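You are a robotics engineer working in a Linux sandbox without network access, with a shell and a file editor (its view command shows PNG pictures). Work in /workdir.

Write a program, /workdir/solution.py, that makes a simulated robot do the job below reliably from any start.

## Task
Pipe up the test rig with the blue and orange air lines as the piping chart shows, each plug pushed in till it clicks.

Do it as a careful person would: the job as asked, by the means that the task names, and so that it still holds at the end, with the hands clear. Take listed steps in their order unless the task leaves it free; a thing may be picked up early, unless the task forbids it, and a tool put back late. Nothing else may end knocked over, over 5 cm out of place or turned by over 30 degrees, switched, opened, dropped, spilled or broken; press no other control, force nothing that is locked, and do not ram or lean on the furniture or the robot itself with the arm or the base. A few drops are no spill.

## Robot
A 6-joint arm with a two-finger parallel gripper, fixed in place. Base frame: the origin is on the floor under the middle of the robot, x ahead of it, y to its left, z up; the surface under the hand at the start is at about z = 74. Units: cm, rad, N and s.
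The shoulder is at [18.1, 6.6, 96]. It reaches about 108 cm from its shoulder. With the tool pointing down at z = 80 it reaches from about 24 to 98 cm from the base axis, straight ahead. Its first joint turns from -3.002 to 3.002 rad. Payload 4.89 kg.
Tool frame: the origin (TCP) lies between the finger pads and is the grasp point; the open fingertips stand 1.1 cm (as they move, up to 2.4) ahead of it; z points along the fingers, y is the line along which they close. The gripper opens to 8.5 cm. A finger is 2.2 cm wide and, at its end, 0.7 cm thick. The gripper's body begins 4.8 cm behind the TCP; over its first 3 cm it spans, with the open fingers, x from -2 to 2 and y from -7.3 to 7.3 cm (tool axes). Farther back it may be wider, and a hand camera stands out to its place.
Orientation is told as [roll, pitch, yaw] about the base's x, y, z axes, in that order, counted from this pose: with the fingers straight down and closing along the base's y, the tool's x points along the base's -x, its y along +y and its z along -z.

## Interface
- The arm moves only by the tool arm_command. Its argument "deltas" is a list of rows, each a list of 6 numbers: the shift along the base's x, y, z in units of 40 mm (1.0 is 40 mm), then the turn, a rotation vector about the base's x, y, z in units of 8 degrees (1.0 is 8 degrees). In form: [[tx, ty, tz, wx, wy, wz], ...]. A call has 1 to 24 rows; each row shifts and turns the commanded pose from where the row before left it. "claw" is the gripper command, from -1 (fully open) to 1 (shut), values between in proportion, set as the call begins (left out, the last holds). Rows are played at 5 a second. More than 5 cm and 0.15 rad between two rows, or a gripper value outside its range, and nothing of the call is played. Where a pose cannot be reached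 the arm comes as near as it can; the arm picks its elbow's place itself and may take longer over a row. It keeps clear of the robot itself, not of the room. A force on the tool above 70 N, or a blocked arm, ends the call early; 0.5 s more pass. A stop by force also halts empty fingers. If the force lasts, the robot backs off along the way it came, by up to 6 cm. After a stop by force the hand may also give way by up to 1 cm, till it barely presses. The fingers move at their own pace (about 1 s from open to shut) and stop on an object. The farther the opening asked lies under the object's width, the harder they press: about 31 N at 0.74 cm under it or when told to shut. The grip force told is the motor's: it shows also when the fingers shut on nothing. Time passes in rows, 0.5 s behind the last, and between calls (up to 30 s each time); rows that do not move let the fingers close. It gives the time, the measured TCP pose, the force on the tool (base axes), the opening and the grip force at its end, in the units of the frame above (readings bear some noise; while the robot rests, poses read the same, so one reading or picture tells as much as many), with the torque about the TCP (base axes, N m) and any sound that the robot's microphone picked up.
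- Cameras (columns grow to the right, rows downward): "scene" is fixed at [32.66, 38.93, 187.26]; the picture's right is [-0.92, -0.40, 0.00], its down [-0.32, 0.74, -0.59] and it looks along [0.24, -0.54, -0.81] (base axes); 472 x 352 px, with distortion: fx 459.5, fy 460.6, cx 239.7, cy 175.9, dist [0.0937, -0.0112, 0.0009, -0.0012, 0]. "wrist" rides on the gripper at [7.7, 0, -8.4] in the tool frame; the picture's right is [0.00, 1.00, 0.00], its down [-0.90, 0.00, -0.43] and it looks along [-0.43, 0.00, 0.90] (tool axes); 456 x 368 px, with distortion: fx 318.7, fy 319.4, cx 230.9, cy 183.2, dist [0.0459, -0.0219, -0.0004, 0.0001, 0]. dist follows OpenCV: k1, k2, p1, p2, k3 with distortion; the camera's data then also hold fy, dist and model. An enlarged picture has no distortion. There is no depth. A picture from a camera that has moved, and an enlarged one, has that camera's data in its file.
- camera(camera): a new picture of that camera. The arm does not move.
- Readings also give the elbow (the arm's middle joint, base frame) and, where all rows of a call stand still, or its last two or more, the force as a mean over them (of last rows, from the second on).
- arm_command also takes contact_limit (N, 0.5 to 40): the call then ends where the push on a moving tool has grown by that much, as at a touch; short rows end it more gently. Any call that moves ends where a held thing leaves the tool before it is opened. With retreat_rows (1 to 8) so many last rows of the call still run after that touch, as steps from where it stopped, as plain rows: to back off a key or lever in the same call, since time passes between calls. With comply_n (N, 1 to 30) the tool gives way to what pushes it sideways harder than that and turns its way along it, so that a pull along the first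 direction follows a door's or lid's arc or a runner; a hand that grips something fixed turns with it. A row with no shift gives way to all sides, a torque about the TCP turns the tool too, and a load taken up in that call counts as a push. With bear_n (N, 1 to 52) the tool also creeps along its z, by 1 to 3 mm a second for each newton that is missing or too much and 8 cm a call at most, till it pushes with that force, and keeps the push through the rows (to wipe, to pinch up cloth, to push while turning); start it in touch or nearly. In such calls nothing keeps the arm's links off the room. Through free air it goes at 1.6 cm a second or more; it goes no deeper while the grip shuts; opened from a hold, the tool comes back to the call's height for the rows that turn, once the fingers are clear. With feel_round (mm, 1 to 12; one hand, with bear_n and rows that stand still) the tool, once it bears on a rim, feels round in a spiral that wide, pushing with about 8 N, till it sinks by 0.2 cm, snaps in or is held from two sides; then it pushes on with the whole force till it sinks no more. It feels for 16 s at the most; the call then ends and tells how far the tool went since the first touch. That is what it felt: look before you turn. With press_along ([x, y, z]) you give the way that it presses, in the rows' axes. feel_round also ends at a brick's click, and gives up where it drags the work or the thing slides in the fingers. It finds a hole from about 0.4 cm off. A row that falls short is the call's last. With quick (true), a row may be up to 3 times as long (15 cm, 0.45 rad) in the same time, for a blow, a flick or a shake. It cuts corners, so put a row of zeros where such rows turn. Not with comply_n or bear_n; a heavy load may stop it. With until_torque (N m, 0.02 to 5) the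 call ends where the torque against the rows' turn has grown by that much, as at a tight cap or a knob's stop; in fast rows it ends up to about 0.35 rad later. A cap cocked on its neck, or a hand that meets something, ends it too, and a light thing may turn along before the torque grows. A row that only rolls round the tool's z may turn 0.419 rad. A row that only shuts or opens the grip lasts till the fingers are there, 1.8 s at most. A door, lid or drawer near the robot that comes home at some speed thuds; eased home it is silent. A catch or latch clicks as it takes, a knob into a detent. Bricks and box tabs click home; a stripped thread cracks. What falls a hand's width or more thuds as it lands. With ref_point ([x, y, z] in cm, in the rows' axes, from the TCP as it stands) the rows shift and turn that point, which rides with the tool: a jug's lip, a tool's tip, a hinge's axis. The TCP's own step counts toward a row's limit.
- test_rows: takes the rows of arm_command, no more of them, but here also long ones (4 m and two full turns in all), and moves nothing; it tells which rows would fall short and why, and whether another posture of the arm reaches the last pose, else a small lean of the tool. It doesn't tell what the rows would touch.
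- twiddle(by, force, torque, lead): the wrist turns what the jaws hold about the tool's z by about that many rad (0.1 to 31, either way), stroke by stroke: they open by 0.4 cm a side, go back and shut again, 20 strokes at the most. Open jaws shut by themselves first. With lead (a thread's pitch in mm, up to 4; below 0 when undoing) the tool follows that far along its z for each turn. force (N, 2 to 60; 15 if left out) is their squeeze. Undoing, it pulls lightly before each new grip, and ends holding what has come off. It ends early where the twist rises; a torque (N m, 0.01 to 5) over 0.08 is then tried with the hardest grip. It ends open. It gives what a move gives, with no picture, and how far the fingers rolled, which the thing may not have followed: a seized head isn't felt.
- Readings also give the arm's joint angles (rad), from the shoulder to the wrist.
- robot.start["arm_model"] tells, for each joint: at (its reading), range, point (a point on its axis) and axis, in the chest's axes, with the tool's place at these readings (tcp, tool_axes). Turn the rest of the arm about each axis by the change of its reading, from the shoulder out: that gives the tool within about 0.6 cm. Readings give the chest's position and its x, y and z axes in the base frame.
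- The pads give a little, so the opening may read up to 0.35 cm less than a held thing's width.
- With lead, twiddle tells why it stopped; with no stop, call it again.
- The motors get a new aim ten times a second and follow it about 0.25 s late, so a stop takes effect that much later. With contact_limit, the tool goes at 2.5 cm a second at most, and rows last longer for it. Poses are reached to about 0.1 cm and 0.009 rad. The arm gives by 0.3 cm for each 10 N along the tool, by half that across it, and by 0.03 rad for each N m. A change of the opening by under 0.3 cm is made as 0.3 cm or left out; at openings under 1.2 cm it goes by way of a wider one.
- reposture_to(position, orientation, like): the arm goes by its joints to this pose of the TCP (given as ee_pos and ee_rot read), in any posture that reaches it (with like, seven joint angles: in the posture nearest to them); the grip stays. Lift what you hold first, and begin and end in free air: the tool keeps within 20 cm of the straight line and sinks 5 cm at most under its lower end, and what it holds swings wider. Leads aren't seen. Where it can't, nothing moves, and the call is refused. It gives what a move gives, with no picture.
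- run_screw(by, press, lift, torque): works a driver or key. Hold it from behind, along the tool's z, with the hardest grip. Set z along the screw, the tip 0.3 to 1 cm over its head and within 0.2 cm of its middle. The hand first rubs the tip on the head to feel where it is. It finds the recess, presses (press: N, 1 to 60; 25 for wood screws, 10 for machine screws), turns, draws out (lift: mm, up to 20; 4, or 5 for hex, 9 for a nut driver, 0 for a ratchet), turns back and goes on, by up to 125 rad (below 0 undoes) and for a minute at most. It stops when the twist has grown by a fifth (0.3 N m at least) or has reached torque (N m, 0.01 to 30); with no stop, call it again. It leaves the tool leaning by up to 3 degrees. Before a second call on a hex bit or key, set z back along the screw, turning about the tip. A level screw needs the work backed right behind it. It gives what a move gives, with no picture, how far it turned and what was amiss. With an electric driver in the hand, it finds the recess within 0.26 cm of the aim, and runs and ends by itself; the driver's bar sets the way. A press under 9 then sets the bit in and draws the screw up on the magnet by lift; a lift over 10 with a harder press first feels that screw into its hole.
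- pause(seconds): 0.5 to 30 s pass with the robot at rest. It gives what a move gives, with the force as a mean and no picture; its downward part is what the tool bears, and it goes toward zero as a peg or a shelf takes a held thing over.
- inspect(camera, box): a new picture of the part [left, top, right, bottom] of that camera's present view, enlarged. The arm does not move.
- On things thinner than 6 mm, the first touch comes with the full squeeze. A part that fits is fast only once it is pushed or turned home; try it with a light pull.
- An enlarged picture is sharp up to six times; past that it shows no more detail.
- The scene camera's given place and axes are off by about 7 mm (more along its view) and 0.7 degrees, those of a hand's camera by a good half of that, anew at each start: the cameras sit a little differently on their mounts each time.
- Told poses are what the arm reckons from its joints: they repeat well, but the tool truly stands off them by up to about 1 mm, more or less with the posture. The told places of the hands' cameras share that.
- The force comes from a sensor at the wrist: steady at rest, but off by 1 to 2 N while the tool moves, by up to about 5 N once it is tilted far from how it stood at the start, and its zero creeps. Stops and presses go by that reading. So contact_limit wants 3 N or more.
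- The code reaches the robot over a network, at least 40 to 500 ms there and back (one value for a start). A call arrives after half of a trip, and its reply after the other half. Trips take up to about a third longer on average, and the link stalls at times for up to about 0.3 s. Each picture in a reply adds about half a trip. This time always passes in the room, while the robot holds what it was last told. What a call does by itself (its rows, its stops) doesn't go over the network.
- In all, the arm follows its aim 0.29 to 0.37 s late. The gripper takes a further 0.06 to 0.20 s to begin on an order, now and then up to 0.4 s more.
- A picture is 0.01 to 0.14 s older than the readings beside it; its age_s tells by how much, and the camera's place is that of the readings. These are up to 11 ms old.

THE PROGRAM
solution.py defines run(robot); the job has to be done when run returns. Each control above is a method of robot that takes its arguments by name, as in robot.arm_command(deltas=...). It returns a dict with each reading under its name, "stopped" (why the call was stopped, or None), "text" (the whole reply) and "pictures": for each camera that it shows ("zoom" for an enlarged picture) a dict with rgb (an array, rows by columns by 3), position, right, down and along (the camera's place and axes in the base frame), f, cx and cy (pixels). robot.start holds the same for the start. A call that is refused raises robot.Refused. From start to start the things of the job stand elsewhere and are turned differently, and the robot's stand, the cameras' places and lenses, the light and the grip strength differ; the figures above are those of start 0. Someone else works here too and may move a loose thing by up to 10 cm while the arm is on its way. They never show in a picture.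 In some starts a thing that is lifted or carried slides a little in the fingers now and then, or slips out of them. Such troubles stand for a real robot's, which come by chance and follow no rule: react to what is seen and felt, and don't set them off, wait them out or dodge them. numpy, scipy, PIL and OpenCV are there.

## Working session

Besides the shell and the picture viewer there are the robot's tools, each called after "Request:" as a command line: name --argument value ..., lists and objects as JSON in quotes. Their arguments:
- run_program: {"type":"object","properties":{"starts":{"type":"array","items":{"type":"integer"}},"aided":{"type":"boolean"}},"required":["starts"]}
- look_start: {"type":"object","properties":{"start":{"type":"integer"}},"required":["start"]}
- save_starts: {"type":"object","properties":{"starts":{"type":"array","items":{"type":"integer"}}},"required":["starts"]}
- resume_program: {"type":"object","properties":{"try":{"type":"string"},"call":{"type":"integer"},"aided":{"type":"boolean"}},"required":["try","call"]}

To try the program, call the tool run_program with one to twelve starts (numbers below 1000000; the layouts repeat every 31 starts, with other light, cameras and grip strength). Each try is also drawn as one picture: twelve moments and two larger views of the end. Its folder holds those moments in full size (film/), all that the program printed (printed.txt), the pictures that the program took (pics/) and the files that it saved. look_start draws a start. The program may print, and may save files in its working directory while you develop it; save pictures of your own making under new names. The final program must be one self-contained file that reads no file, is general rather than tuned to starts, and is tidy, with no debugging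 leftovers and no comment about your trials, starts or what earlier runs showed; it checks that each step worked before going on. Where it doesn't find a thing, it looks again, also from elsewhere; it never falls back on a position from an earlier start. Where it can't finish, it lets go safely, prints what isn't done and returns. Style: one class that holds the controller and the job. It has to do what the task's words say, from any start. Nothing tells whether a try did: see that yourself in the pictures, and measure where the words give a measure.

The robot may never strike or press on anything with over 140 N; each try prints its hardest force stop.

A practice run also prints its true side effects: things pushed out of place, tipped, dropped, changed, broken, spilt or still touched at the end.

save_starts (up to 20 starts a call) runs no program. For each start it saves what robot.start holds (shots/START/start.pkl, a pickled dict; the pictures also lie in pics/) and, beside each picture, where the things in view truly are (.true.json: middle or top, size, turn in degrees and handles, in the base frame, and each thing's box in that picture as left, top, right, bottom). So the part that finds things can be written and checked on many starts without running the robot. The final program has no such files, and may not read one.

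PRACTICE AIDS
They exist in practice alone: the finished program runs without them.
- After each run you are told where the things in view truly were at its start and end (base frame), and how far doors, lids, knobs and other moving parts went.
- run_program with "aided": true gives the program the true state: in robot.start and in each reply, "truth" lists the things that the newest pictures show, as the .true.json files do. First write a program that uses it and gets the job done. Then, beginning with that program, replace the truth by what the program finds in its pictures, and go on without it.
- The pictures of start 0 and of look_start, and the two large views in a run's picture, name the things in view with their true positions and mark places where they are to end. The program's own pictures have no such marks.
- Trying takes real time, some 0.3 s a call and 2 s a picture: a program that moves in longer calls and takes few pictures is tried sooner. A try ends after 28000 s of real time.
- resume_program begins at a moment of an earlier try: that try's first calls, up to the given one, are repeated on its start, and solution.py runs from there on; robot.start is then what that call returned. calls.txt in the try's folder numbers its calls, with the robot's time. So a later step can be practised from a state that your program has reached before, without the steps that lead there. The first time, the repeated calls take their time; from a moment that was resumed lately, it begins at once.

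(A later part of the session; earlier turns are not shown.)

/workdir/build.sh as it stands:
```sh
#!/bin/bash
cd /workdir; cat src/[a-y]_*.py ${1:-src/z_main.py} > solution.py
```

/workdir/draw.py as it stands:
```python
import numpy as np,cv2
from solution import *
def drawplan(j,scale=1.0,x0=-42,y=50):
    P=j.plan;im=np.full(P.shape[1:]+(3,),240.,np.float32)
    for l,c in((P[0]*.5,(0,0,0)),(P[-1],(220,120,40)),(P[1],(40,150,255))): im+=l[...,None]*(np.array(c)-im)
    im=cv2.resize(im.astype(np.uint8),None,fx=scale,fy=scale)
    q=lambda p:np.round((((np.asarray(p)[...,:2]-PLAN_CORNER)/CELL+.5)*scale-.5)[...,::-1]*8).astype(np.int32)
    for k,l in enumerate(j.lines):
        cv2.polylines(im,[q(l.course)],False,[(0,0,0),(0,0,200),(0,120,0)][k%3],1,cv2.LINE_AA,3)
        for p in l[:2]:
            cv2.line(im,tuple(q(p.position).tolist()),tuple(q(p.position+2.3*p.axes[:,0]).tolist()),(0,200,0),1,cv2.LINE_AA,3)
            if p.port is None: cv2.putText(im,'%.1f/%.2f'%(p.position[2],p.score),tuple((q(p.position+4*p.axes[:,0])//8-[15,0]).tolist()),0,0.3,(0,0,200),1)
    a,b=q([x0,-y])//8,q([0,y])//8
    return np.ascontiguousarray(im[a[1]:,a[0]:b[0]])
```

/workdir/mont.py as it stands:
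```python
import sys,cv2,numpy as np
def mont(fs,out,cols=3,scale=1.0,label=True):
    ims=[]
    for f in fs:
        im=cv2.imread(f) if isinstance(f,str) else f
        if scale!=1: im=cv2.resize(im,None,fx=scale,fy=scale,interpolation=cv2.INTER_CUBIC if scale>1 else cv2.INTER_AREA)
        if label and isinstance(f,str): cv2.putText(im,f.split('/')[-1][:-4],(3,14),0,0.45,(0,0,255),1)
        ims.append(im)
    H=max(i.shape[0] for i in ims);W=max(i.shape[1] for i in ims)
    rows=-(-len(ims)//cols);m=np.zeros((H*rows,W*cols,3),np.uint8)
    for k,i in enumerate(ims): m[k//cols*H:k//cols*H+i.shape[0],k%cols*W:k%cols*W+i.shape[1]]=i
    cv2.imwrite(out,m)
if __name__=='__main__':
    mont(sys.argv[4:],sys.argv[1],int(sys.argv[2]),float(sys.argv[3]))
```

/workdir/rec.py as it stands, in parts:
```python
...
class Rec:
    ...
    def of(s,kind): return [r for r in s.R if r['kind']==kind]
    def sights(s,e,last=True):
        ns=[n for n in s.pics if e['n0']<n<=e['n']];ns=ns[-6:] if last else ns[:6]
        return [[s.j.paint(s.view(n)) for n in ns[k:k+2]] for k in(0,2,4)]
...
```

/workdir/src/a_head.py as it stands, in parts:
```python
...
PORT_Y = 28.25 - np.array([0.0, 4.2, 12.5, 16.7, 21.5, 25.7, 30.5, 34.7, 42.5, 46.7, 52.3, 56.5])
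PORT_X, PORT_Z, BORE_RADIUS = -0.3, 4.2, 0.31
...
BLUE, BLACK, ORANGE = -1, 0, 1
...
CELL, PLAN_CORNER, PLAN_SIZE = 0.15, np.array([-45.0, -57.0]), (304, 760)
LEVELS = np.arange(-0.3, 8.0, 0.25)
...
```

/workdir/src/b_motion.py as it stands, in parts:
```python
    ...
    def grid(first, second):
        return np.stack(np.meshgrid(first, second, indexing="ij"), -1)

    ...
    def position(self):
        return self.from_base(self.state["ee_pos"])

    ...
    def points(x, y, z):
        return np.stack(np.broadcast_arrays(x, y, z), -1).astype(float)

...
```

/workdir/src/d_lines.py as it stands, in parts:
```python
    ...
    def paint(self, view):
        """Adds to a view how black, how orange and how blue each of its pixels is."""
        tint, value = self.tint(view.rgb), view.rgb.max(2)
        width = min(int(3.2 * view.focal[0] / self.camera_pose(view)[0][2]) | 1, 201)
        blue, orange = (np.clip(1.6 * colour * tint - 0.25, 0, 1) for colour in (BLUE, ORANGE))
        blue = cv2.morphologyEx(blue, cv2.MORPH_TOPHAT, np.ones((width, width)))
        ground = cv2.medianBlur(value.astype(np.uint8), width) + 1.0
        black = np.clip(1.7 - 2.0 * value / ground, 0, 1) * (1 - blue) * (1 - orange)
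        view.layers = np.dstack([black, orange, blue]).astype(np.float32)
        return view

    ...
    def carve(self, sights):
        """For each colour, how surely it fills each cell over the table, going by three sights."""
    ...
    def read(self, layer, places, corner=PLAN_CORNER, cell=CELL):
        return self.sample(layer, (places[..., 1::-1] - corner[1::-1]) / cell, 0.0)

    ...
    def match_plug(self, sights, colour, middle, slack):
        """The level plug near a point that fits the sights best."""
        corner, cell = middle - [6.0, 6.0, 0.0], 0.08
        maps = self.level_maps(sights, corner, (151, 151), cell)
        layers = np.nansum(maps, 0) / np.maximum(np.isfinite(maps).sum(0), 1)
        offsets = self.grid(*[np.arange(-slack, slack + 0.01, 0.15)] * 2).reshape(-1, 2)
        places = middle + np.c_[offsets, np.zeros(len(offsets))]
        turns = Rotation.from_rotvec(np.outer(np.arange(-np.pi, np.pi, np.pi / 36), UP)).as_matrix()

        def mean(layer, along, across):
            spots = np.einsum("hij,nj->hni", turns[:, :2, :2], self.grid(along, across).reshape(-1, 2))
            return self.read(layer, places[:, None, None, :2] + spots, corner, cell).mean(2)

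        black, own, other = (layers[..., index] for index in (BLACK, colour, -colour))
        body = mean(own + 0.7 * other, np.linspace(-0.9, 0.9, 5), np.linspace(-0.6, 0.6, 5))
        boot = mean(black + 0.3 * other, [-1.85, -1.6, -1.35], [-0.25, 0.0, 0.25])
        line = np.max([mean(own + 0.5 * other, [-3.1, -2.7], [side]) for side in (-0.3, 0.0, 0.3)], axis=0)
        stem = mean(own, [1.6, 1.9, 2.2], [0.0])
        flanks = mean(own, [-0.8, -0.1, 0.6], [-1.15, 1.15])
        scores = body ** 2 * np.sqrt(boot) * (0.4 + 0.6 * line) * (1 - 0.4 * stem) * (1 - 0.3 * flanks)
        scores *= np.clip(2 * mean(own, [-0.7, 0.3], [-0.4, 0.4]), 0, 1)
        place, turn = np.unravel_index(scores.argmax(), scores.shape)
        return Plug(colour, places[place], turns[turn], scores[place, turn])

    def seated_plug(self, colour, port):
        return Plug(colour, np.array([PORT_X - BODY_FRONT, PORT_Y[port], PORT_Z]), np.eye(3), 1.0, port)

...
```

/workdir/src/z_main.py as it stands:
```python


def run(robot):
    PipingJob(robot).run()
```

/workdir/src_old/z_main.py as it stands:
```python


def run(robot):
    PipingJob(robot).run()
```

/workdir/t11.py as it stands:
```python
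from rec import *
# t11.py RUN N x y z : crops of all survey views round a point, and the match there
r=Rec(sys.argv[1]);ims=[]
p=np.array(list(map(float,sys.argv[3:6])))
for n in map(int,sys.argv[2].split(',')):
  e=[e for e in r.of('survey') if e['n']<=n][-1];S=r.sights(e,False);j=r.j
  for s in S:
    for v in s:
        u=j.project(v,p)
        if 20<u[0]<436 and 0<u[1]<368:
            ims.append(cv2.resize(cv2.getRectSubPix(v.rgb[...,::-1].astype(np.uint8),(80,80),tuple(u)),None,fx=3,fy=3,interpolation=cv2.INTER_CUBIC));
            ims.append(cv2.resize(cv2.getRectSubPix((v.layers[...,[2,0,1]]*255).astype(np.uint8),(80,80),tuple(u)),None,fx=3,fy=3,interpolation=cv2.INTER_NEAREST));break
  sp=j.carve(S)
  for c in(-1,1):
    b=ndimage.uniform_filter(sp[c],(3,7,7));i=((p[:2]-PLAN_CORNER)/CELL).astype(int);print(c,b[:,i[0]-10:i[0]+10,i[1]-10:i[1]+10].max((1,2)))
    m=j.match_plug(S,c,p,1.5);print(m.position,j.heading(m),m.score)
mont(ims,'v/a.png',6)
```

```bash
cd /workdir && grep -n -A16 -B8 'thud' runs/015_start5/log.txt | cut -c1-220; echo; grep -A9 -B12 '\.353 ' runs/015_start7/log.txt | cut -c1-240
```

```text
263-    grip_at[254-258] ([-21.54  17.93   2.47], ., 1.50) -> True
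264-      .259 t515.5 [-5.49  3.48  0.5 ] [-27.04  21.47   3.01] [0.002, 0.003, -0.564] [-0.7, -0.3, 0.0] 0.23  
265-      .260 t517.2 [0. 0. 0.] [-27.04  21.46   3.  ] [0.002, 0.003, -0.564] [-0.21, -0.33, -0.08] 1.56  
266-      .261 t518.8 [ 0.   -0.01  2.  ] [-27.08  21.49   5.01] [0.002, 0.003, -0.564] [-0.7, 0.1, -0.2] 1.56  
267-      .262 t524.3 [ 0.    0.   11.99] [-27.1   21.5   17.01] [0.002, 0.002, -0.564] [-0.1, -0.6, 0.0] 1.56  
268-      .263 t526.6 [0. 0. 4.] [-27.12  21.5   20.97] [0.002, 0.002, -0.564] [-0.2, -0.1, -0.6] 1.56  
269-  pull_clear[254-263] (L<B [-17.55  16.35   0.7 ] rpy(0.000 0.000 -0.349) s0.64>, 4) -> None
270-connect[254-263] (L<B [-17.55  16.35   0.7 ] rpy(0.000 0.000 -0.349) s0.64>, 4) -> None
271:      .264 t529.8 [ -2.78 -34.16  29.13] [-29.9  -12.76  50.12] [0.162, -0.043, -0.005] [-0.69, -0.14, 0.62] 8.51  thud
272-      .267 t532.8 [ 0.01 29.09  0.04] [-29.88  16.36  50.22] [-0.201, -0.051, 0.004] [0.29, 0.2, 0.11] 8.51  
273-      .270 t535.3 [ 17.46 -13.71  -8.15] [-12.45   2.65  42.02] [-0.038, 0.229, 0.002] [-0.07, 0.4, 0.36] 8.51  
274-survey[263-272] () -> None
275-   lines [['p0', 'B-23,13,0.5'], ['B-13,-30,0.5', 'B-14,-25,0.9'], ['B-16,-9,0.5', 'B-12,-3,0.7'], ['p1', 'p5'], ['p3', 'p9'], ['p7', 'p10']]
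276-      .273 t544.0 [-10.72  11.5  -28.22] [-23.09  14.22  13.81] [0.0, 0.002, -1.489] [-0.13, -0.66, -0.01] 8.51  
277-  examine[272-274] (<B [-23.1   13.35   0.45] rpy(0.000 0.000 -1.484) s0.68>) -> <B [-23.08  12.89   0.66] rpy(0.008 0.015 -1.470) s1.00>
278-      .275 t545.7 [-0.04 -0.8  -0.12] [-23.03  13.42  13.74] [-0.003, 0.012, -1.468] [-0.02, -0.39, 0.33] 2.51  
279-      .276 t551.2 [ -0.1   -0.   -11.05] [-23.12  13.45   2.65] [0.003, 0.016, -1.467] [0.6, -0.1, 0.3] 2.51  
280-      .277 t552.1 [0. 0. 0.] [-23.12  13.45   2.66] [0.003, 0.016, -1.467] [0.24, -0.08, 0.12] 2.51  
281-      .278 t553.9 [0. 0. 0.] [-23.12  13.45   2.66] [0.003, 0.016, -1.467] [0.31, -0.15, 0.16] 1.6  
282-    grip_at[274-278] ([-23.13  13.42   2.69], ., 2.50) -> True
283-  pick_up[274-278] (<B [-23.08  12.89   0.66] rpy(0.008 0.015 -1.470) s1.00>, 0.00) -> <B [-0.59 -0.02  1.99] rpy(0.005 -0.001 -0.003) s1.00>
284-      .279 t557.4 [0.   0.   6.57] [-23.12  13.47   9.23] [0.003, 0.016, -1.467] [0.0, 0.0, 0.1] 1.6  
285-      .280 t562.9 [11.03 -4.12 -0.02] [-12.12   9.34   9.22] [-0.005, 0.005, -0.571] [0.0, -0.3, -0.6] 1.6  
286-      .281 t566.6 [ 6.9  -2.57 -0.02] [-5.17  6.81  9.27] [0.0, 0.004, -0.012] [0.1, -0.4, 0.8] 1.6  
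287-      .282 t569.4 [ 0.58 -0.03 -3.08] [-4.59  6.78  6.17] [0.0, 0.005, 0.004] [-0.27, -0.44, -0.3] 1.6  

      .339 t822.1 [-2.72 -1.06 28.97] [-29.92 -12.65  50.11] [0.164, -0.051, 0.0] [0.17, 0.27, -0.38] 8.51  
      .342 t826.4 [ 0.01 28.98  0.05] [-29.89  16.31  50.24] [-0.203, -0.047, -0.002] [-0.15, 0.04, -0.87] 8.51  
      .345 t830.3 [ 17.48 -13.64  -8.17] [-12.4    2.61  41.99] [-0.04, 0.229, 0.003] [0.22, 0.82, 1.03] 8.51  
survey[338-347] () -> None
   lines [['p0', 'p4'], ['p2', 'p8'], ['B-16,-29,0.7', 'B-16,-24,0.5'], ['p1', 'p5'], ['p3', 'p9'], ['p10', 'O-17,-14,0.7']]
      .348 t840.4 [ -4.43 -16.99 -27.94] [-16.79 -14.41  14.1 ] [0.0, 0.002, 1.131] [0.03, -0.28, -0.49] 8.51  
  examine[347-349] (<O [-16.5  -13.65   0.7 ] rpy(0.000 0.000 1.134) s0.88>) -> <O [-16.51 -13.21   0.66] rpy(0.002 0.013 1.153) s1.00>
      .350 t843.5 [ 0.07  0.71 -0.41] [-16.78 -13.73  13.66] [-0.002, 0.009, 1.154] [0.21, -0.18, -0.62] 2.53  
      .351 t849.4 [  0.06   0.03 -10.97] [-16.76 -13.73   2.65] [0.005, 0.012, 1.154] [0.23, -0.25, 0.02] 2.53  
      .352 t851.9 [0. 0. 0.] [-16.75 -13.72   2.67] [0.002, 0.021, 1.154] [0.81, -0.14, -0.32] 1.6  
    grip_at[349-352] ([-16.72 -13.7    2.69], ., 2.50) -> True
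  pick_up[349-352] (<O [-16.51 -13.21   0.66] rpy(0.002 0.013 1.153) s1.00>, 0.00) -> <O [-0.61 -0.02  1.99] rpy(-0.000 -0.008 -0.000) s1.00>
      .353 t855.4 [0.   0.   6.57] [-16.8  -13.71   8.79] [0.002, 0.021, 1.154] [0.8, -0.3, -1.2] 0.0 stopped in row 14: the held thing left the tool; the commanded pose is now  
      .354 t857.5 [0. 0. 0.] [-16.79 -13.71   8.78] [0.002, 0.021, 1.154] [0.7, -0.41, -1.07] 2.5  
      .355 t859.6 [0.02 0.04 2.  ] [-16.78 -13.63  10.77] [0.002, 0.021, 1.154] [0.0, 0.0, -0.8] 2.5  
      .356 t864.9 [ 0.    0.   10.23] [-16.82 -13.6   21.12] [0.002, 0.021, 1.154] [-0.2, 0.5, -0.7] 2.5  
  plug_in[352-356] (L<O [-16.5  -13.65   0.7 ] rpy(0.000 0.000 1.134) s0.88>, <O [-0.61 -0.02  1.99] rpy(-0.000 -0.008 -0.000) s1.00>, 7, 0.00) -> False
connect[347-356] (L<O [-16.5  -13.65   0.7 ] rpy(0.000 0.000 1.134) s0.88>, 7) -> None
      .357 t868.8 [-13.07   0.93  28.98] [-29.84 -12.7   50.11] [0.159, -0.047, 0.002] [0.38, 0.39, -0.96] 8.51  
      .360 t873.1 [-0.07 29.03  0.05] [-29.99  16.33  50.21] [-0.201, -0.058, 0.002] [-0.35, 0.84, -0.02] 8.51  
      .363 t876.9 [ 17.58 -13.66  -8.14] [-12.34   2.73  42.02] [-0.039, 0.234, -0.003] [-0.12, 0.62, 0.36] 8.51  
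survey[356-365] () -> None
```

```bash
cd /workdir && grep -A12 -B12 '\.199 ' runs/015_start1/log.txt | cut -c1-240; python3 rec.py 015:5 plans 254 272
```

```text
      .190 t351.7 [0. 0. 0.] [-8.93 17.26  2.6 ] [-0.001, 0.0, -0.295] [-0.4, 0.6, 0.94] 1.6  
    grip_at[187-190] ([-8.95 17.25  2.65], ., 2.50) -> True
  pick_up[187-190] (<O [-8.43 17.09  0.64] rpy(0.007 0.003 -0.295) s1.00>, 0.00) -> <O [-0.53 -0.02  1.96] rpy(0.008 0.003 0.001) s1.00>
      .191 t355.2 [0.   0.   6.57] [-8.93 17.28  9.19] [-0.001, 0.0, -0.295] [-0.7, 1.2, 0.1] 1.6  
      .192 t360.7 [  2.95 -11.39  -0.03] [-6.08  5.94  9.16] [0.003, -0.003, -0.066] [0.2, 0.4, 0.8] 1.4  
      .193 t362.8 [ 0.86 -3.32 -0.01] [-5.25  2.62  9.21] [0.0, -0.002, 0.002] [0.0, 1.2, 0.4] 1.4  
      .194 t365.4 [ 0.72 -0.05 -3.05] [-4.54  2.65  6.11] [0.0, -0.002, 0.002] [0.19, 0.84, 0.81] 1.4  
    measure_held[195-195] (., <O [-0.53 -0.02  1.96] rpy(0.008 0.003 0.001) s1.00>) -> <O [-0.47  0.02  1.99] rpy(0.031 -0.540 -0.010) s1.00>
    measure_port[195-195] (., 5) -> [-0.3   2.55  4.22]
      .196 t367.8 [0.   0.   3.44] [-4.56  2.65  9.58] [0.0, -0.002, 0.002] [0.1, 1.6, -0.1] 1.4  
      .197 t373.3 [-9.52  6.71 -0.03] [-14.13   9.31   9.52] [-0.002, -0.004, 0.002] [1.0, 0.0, 0.3] 1.4  
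      .198 t374.2 [-0.4   0.28 -0.  ] [-14.49   9.62   9.52] [0.0, -0.002, 0.002] [0.6, 0.3, 0.6] 1.4  
      .199 t377.9 [ 0.    0.   -6.63] [-14.52   9.55   3.3 ] [0.0, 0.0, 0.002] [-0.1, 0.1, 2.5] 1.4 stopped in row 15: the force on the tool changed by as much as was asked; t 
      .200 t379.6 [0. 0. 0.] [-14.52   9.55   3.3 ] [0.0, -0.002, 0.002] [-0.12, 0.19, 1.46] 2.48  
      .201 t381.2 [-0. -0.  2.] [-14.51   9.57   5.27] [0.0, -0.002, 0.002] [0.5, 0.6, 0.5] 2.48  
      .202 t386.7 [ 0.   0.  11.8] [-14.49   9.57  17.02] [0.0, -0.002, 0.002] [-0.2, 0.9, 0.6] 2.48  
      .203 t389.0 [0.   0.   3.93] [-14.5    9.6   20.96] [0.0, -0.002, 0.002] [-0.4, 0.5, 0.0] 2.48  
    put_down[195-203] (L<O [-8.85 17.1   0.95] rpy(0.000 0.000 -0.349) s0.82>, <O [-0.47  0.02  1.99] rpy(0.031 -0.540 -0.010) s1.00>) -> None
  plug_in[190-203] (L<O [-8.85 17.1   0.95] rpy(0.000 0.000 -0.349) s0.82>, <O [-0.53 -0.02  1.96] rpy(0.008 0.003 0.001) s1.00>, 5, 0.00) -> False
connect[185-203] (L<O [-8.85 17.1   0.95] rpy(0.000 0.000 -0.349) s0.82>, 5) -> None
      .204 t391.9 [-15.38 -22.27  29.14] [-29.89 -12.61  50.11] [0.161, -0.045, -0.002] [-0.6, 0.9, 1.02] 8.52  
      .207 t394.7 [-0.03 28.94  0.05] [-29.91  16.26  50.16] [-0.204, -0.051, 0.005] [0.4, 1.11, 1.05] 8.52  
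      .210 t397.0 [ 17.51 -13.58  -8.09] [-12.38   2.62  42.01] [-0.035, 0.227, -0.002] [0.08, 0.32, 1.2] 8.52  
survey[203-212] () -> None
   lines [['B-15,32,0.9', 'B-20,22,0.9'], ['B-15,-32,0.5', 'B-14,-26,0.5'], ['B-9,-1,0.5', 'B-6,-6,0.7'], ['p1', 'O-11,7,0.7'], ['p3', 'p9'], ['p7', 'p10']]
```

```bash
cd /workdir && ./build.sh && python3 t11.py 015:1 258,323,456 -10.5 -8.5 0.7 && head -30 runs/015_start1/calls.txt | cut -c1-150; ls runs/015_start1/pics | head -8
```

```text
-1 [0.11 0.13 0.13 0.1  0.11 0.1  0.08 0.05 0.03 0.01 0.   0.   0.   0.   0.   0.   0.   0.   0.   0.   0.   0.   0.   0.   0.   0.   0.   0.   0.   0.   0.   0.   0.
 0.  ]
[-9.  -7.   0.7] -2.7052603405912112 0.007691989116034109
1 [0.13 0.14 0.16 0.19 0.21 0.24 0.24 0.24 0.26 0.3  0.35 0.37 0.36 0.34 0.36 0.38 0.36 0.3  0.21 0.12 0.05 0.02 0.01 0.   0.   0.   0.   0.   0.   0.   0.   0.   0.
 0.  ]
[-12.   -9.1   0.7] 0.4363323129985784 0.041438842888595964
-1 [0.47 0.44 0.43 0.44 0.44 0.44 0.41 0.36 0.28 0.2  0.16 0.11 0.07 0.03 0.01 0.   0.   0.   0.   0.   0.   0.   0.   0.   0.   0.   0.   0.   0.   0.   0.   0.   0.
 0.  ]
[-10.35  -8.5    0.7 ] 0.4363323129985784 0.17215521079336973
1 [0.33 0.34 0.34 0.38 0.45 0.51 0.53 0.52 0.51 0.49 0.47 0.44 0.39 0.32 0.36 0.37 0.34 0.25 0.15 0.07 0.03 0.01 0.   0.   0.   0.   0.   0.   0.   0.   0.   0.   0.
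 0.  ]
[-10.5  -8.5   0.7] 0.34906585039886195 0.12094950627540291
-1 [0.54 0.53 0.52 0.5  0.48 0.42 0.34 0.27 0.23 0.2  0.24 0.25 0.24 0.21 0.18 0.15 0.12 0.08 0.06 0.03 0.02 0.01 0.   0.   0.   0.   0.   0.   0.   0.   0.   0.   0.
 0.  ]
[-10.35  -8.5    0.7 ] 0.5235987755982947 0.19936412291970315
1 [0.16 0.18 0.21 0.26 0.31 0.35 0.38 0.4  0.42 0.44 0.43 0.39 0.34 0.36 0.35 0.33 0.26 0.15 0.07 0.03 0.   0.   0.   0.   0.   0.   0.   0.   0.   0.   0.   0.   0.
 0.  ]
[-10.8  -8.5   0.7] 0.4363323129985784 0.08492122090894959
1 2.1 s arm_command
2 2.1 s camera
3 4.7 s arm_command
4 4.8 s camera
5 6.7 s arm_command
6 6.7 s camera
7 9.1 s arm_command
8 9.2 s camera
9 11.6 s arm_command
10 11.7 s camera
11 14.1 s arm_command
12 14.2 s camera
13 16.7 s arm_command
14 16.7 s camera
15 19.8 s arm_command
16 19.9 s camera
17 22.8 s arm_command
18 22.9 s camera
19 23.0 s inspect
20 24.7 s arm_command
21 24.8 s camera
22 24.9 s inspect
23 28.1 s arm_command
24 28.2 s inspect
25 28.4 s inspect
26 30.9 s arm_command
27 31.0 s inspect
28 31.1 s inspect
29 33.3 s arm_command
30 33.4 s inspect
000_scene.json
000_scene.png
000_wrist.json
000_wrist.png
002_wrist.json
002_wrist.png
004_wrist.json
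004_wrist.png
```

View /workdir/v/a.png

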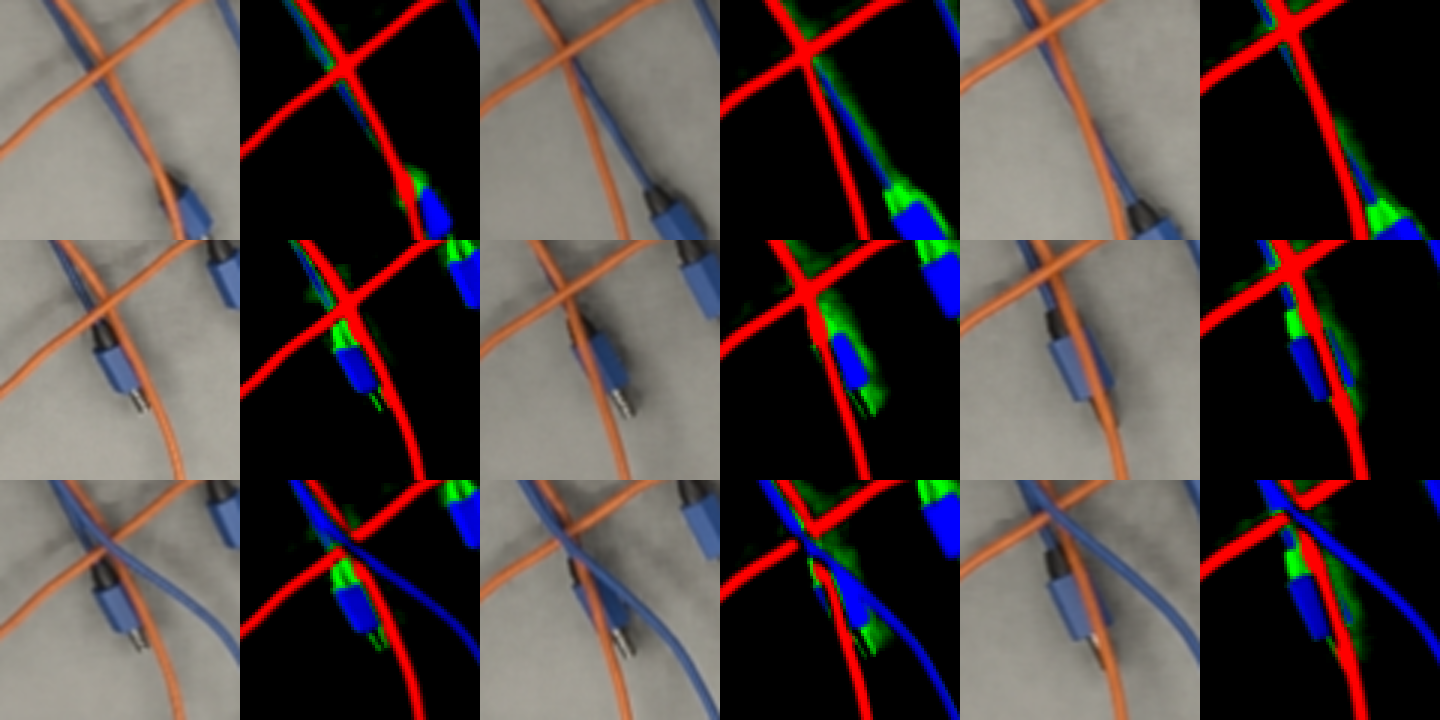

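```bash
cd /workdir && cp -r src src_015 && python3 - <<'E'
import re
p='src/d_lines.py';s=open(p).read()
s=s.replace("""        blue, orange = (np.clip(1.6 * colour * tint - 0.25, 0, 1) for colour in (BLUE, ORANGE))
        blue = cv2.morphologyEx(blue, cv2.MORPH_TOPHAT, np.ones((width, width)))
""","""        blue, orange = np.clip(-2.0 * tint - 0.28, 0, 1), np.clip(1.6 * tint - 0.3, 0, 1)
        blue = cv2.morphologyEx(blue, cv2.MORPH_TOPHAT, np.ones((width, width)))
        between = np.minimum(*(cv2.dilate(layer, np.ones((3, 3))) for layer in (blue, orange)))
        blue = np.maximum(blue, between - orange)
""")
s=s.replace("""        layers = np.nansum(maps, 0) / np.maximum(np.isfinite(maps).sum(0), 1)
""","""        hidden = ndimage.maximum_filter(np.nan_to_num(maps[..., -colour], nan=1.0), (1, 3, 3))
        weights = (1.05 - hidden[..., None]) ** 2 * np.isfinite(maps)
        layers = np.nansum(weights * maps, 0) / (weights.sum(0) + 1e-6)
        layers[..., -colour] = np.minimum(hidden.min(0), 1 - layers[..., colour]) * weights.any((0, 3))
""")
open(p,'w').write(s)
E
./build.sh && python3 t11.py 015:1 323,378,456,563 -10.5 -8.5 0.7 | grep -v '^ 0\.' | cut -c1-110
cat > bench.py <<'E'
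from rec import *
import multiprocessing as mp,time
def one(run):
    r=Rec(run);out=[]
    for e in r.of('survey'):
        S=r.sights(e,False);j=r.j;space=j.carve(S)
        for colour in(BLUE,ORANGE):
            bulk = ndimage.uniform_filter(space[colour], (3, 7, 7))
            places = PLAN_CORNER + CELL * j.grid(*map(np.arange, PLAN_SIZE))
            bulk[:, places[..., 0] > -0.6] = 0.0
            solid, heights = bulk.max(0), LEVELS[ndimage.uniform_filter(bulk ** 2, (1, 13, 13)).argmax(0)]
            found = []
            while solid.max() > 0.35 and len(found) < 30:
                cell = np.unravel_index(solid.argmax(), solid.shape)
                found.append((j.match_plug(S, colour, np.r_[places[cell], heights[cell]], 0.6),solid.max(),len(found)))
                solid[np.linalg.norm(places - places[cell], axis=2) < 1.1] = 0.0
            at_ports = bulk[np.abs(LEVELS - PORT_Z).argmin()]
            ports = [port for wire in j.wiring if wire[0] == colour for port in wire[1:]]
            pv={port:j.read(at_ports, j.points([-1.4, -1.9, -2.4], PORT_Y[port], 0.0)).max() for port in ports}
            plugs = [(j.seated_plug(colour, port),pv[port],-1) for port in ports if pv[port]>0.7]
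            for f in sorted(found, key=lambda f: -f[0].score):
                offsets = [(f[0].position - other.position) @ other.axes for other,_,_ in plugs]
                if not any((np.abs(offset) < [2.0, 1.1, 2.0]).all() for offset in offsets): plugs.append(f)
            out.append((run,e['n'],colour,plugs,pv,len(found)))
    return out
if __name__=='__main__':
    cv2.setNumThreads(1)
    with mp.Pool(2) as p: res=sum(p.map(one,sys.argv[1:],1),[])
    pickle.dump(res,open('v/bench.pkl','wb'))
E
export OMP_NUM_THREADS=1 OPENBLAS_NUM_THREADS=1; time python3 bench.py 015:1 015:0 015:2 015:3 015:4 015:5 015:7 015:9
```

```text
-1 [0.7  0.68 0.68 0.68 0.67 0.65 0.62 0.56 0.49 0.41 0.32 0.23 0.15 0.08 0.04 0.01 0.   0.   0.   0.   0.   0
[-10.35  -8.5    0.7 ] 0.4363323129985784 0.6246469
1 [0.32 0.33 0.34 0.37 0.44 0.5  0.52 0.53 0.53 0.52 0.49 0.45 0.38 0.34 0.36 0.35 0.32 0.23 0.13 0.06 0.02 0.
[-10.35  -8.5    0.7 ] 0.4363323129985784 0.33540472
-1 [0.69 0.68 0.69 0.67 0.65 0.62 0.57 0.52 0.43 0.35 0.26 0.18 0.11 0.05 0.02 0.   0.   0.   0.   0.   0.   0
[-10.35  -8.5    0.7 ] 0.4363323129985784 0.6080942
1 [0.43 0.44 0.47 0.51 0.55 0.56 0.56 0.55 0.55 0.54 0.5  0.44 0.35 0.36 0.37 0.34 0.28 0.17 0.09 0.04 0.01 0.
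[-10.2  -8.5   0.7] 0.4363323129985784 0.3114211
-1 [0.75 0.74 0.73 0.72 0.68 0.63 0.55 0.47 0.4  0.33 0.31 0.33 0.31 0.28 0.24 0.2  0.15 0.11 0.07 0.04 0.02 0
[-10.35  -8.5    0.7 ] 0.4363323129985784 0.5667475
1 [0.15 0.17 0.2  0.25 0.3  0.37 0.42 0.45 0.47 0.46 0.44 0.4  0.35 0.36 0.34 0.31 0.24 0.14 0.06 0.02 0.   0.
[-10.35  -8.35   0.7 ] 0.5235987755982947 0.3437005
-1 [0.76 0.74 0.73 0.71 0.67 0.62 0.56 0.48 0.41 0.34 0.28 0.32 0.31 0.27 0.22 0.17 0.13 0.09 0.06 0.04 0.02 0
[-10.35  -8.5    0.7 ] 0.4363323129985784 0.5113964
1 [0.12 0.12 0.14 0.2  0.27 0.34 0.41 0.45 0.48 0.49 0.47 0.44 0.39 0.35 0.35 0.32 0.29 0.21 0.12 0.05 0.02 0.
[-10.35  -8.35   0.7 ] 0.5235987755982947 0.34331337
real	3m39.043s
user	6m39.467s
sys	0m15.632s
```

```bash
cd /workdir && cat > bench2.py <<'E'
from rec import *
res=pickle.load(open('v/bench.pkl','rb'))
six=np.array([[p[5][0].score if len(p)>5 else 0,min(q[0].score for q in p[:6]),p[6][0].score if len(p)>6 else 0,min(q[1] for q in p[:6]),max(q[2] for q in p[:6]),nf] for _,_,_,p,_,nf in res])
print(len(res));print(np.percentile(six,[0,1,5,50,95,99,100],axis=0))
pv=np.array([v for r in res for v in r[4].values()]);print(np.histogram(pv,np.arange(0,1.01,.1))[0])
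for (run,n,c,p,pv,nf),s in zip(res,six):
    if s[1]<0.45 or s[2]>0.3: print(run,n,c,[('%.2f'%q[0].score,'%.2f'%q[1],q[0].position.round(1).tolist()) for q in p[5:7]])
E
python3 bench2.py
```

```text
342
[[ 0.33  0.33  0.02  0.39 -1.   24.  ]
 [ 0.37  0.37  0.03  0.5  -1.   24.82]
 [ 0.47  0.47  0.05  0.62 -1.   30.  ]
 [ 0.79  0.79  0.15  0.93  5.   30.  ]
 [ 1.    1.    0.28  1.   13.   30.  ]
 [ 1.    1.    0.31  1.   18.18 30.  ]
 [ 1.    1.    0.33  1.   27.   30.  ]]
[ 956    0    0    0    0    0    6   34   39 1017]
015:1 417 -1 [('0.44', '0.75', [-10.2, -8.6, 0.2]), ('0.28', '0.67', [-13.5, -9.4, 1.0])]
015:1 456 -1 [('0.43', '0.39', [-10.6, -8.4, 0.7]), ('0.29', '0.64', [-13.4, -9.4, 1.0])]
015:1 483 -1 [('0.37', '0.76', [-10.1, -8.6, -0.0]), ('0.26', '0.63', [-13.5, -9.3, 1.0])]
015:1 510 -1 [('0.37', '0.74', [-9.9, -8.6, -0.0]), ('0.27', '0.42', [-13.4, -9.5, 0.7])]
015:1 536 -1 [('0.33', '0.76', [-10.1, -8.6, -0.3]), ('0.26', '0.65', [-13.4, -9.4, 0.7])]
015:1 563 -1 [('0.42', '0.76', [-10.2, -8.6, 0.2]), ('0.29', '0.63', [-13.5, -9.4, 1.2])]
015:1 590 -1 [('0.38', '0.74', [-10.2, -8.6, -0.0]), ('0.28', '0.41', [-13.3, -9.5, 0.7])]
015:1 617 -1 [('0.37', '0.75', [-9.9, -8.6, -0.0]), ('0.28', '0.64', [-13.8, -9.6, 1.2])]
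015:1 644 -1 [('0.40', '0.75', [-10.2, -8.6, -0.0]), ('0.28', '0.63', [-13.5, -9.4, 1.0])]
015:1 671 -1 [('0.34', '0.75', [-10.2, -8.6, -0.3]), ('0.27', '0.66', [-13.4, -9.4, 0.7])]
015:1 698 -1 [('0.37', '0.76', [-10.2, -8.6, -0.0]), ('0.26', '0.41', [-13.4, -9.5, 0.7])]
015:1 724 -1 [('0.43', '0.75', [-10.2, -8.6, -0.0]), ('0.27', '0.64', [-13.4, -9.4, 1.0])]
015:1 762 -1 [('0.40', '0.39', [-10.6, -8.4, 0.7]), ('0.31', '0.63', [-13.5, -9.4, 1.2])]
015:1 873 -1 [('0.39', '0.97', [-17.4, -6.2, 0.7]), ('0.27', '0.70', [-18.9, -6.9, 5.4])]
015:3 349 1 [('1.00', '1.00', [-1.2, -24.0, 4.2]), ('0.33', '0.44', [-0.3, -25.2, 2.7])]
015:3 432 1 [('1.00', '1.00', [-1.2, -24.0, 4.2]), ('0.32', '0.42', [-0.3, -25.2, 2.7])]
015:3 462 1 [('0.51', '0.70', [-1.3, 2.5, 4.4]), ('0.31', '0.48', [-0.3, -25.2, 2.7])]
015:4 258 1 [('0.44', '0.62', [-1.1, -6.4, 4.2]), ('0.09', '0.63', [-12.6, -8.6, 2.2])]
015:4 304 -1 [('0.75', '1.00', [-3.3, -36.3, 0.4]), ('0.31', '0.66', [-4.0, -35.1, 2.2])]
015:4 580 1 [('0.45', '0.73', [-1.2, 2.6, 4.2]), ('0.10', '0.49', [-15.4, 1.4, 0.4])]
015:5 107 1 [('0.81', '0.89', [-11.1, 2.4, 0.7]), ('0.31', '0.43', [-14.1, -24.2, 1.0])]
015:5 135 1 [('0.79', '0.84', [-10.8, 2.1, 0.7]), ('0.31', '0.45', [-14.0, -24.6, 1.0])]
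015:5 164 1 [('0.91', '1.00', [-12.3, 18.6, 0.7]), ('0.31', '0.52', [-14.3, -24.2, 1.0])]
015:7 456 1 [('1.00', '1.00', [-1.2, -24.0, 4.2]), ('0.33', '0.81', [-13.7, -7.3, 1.2])]
```

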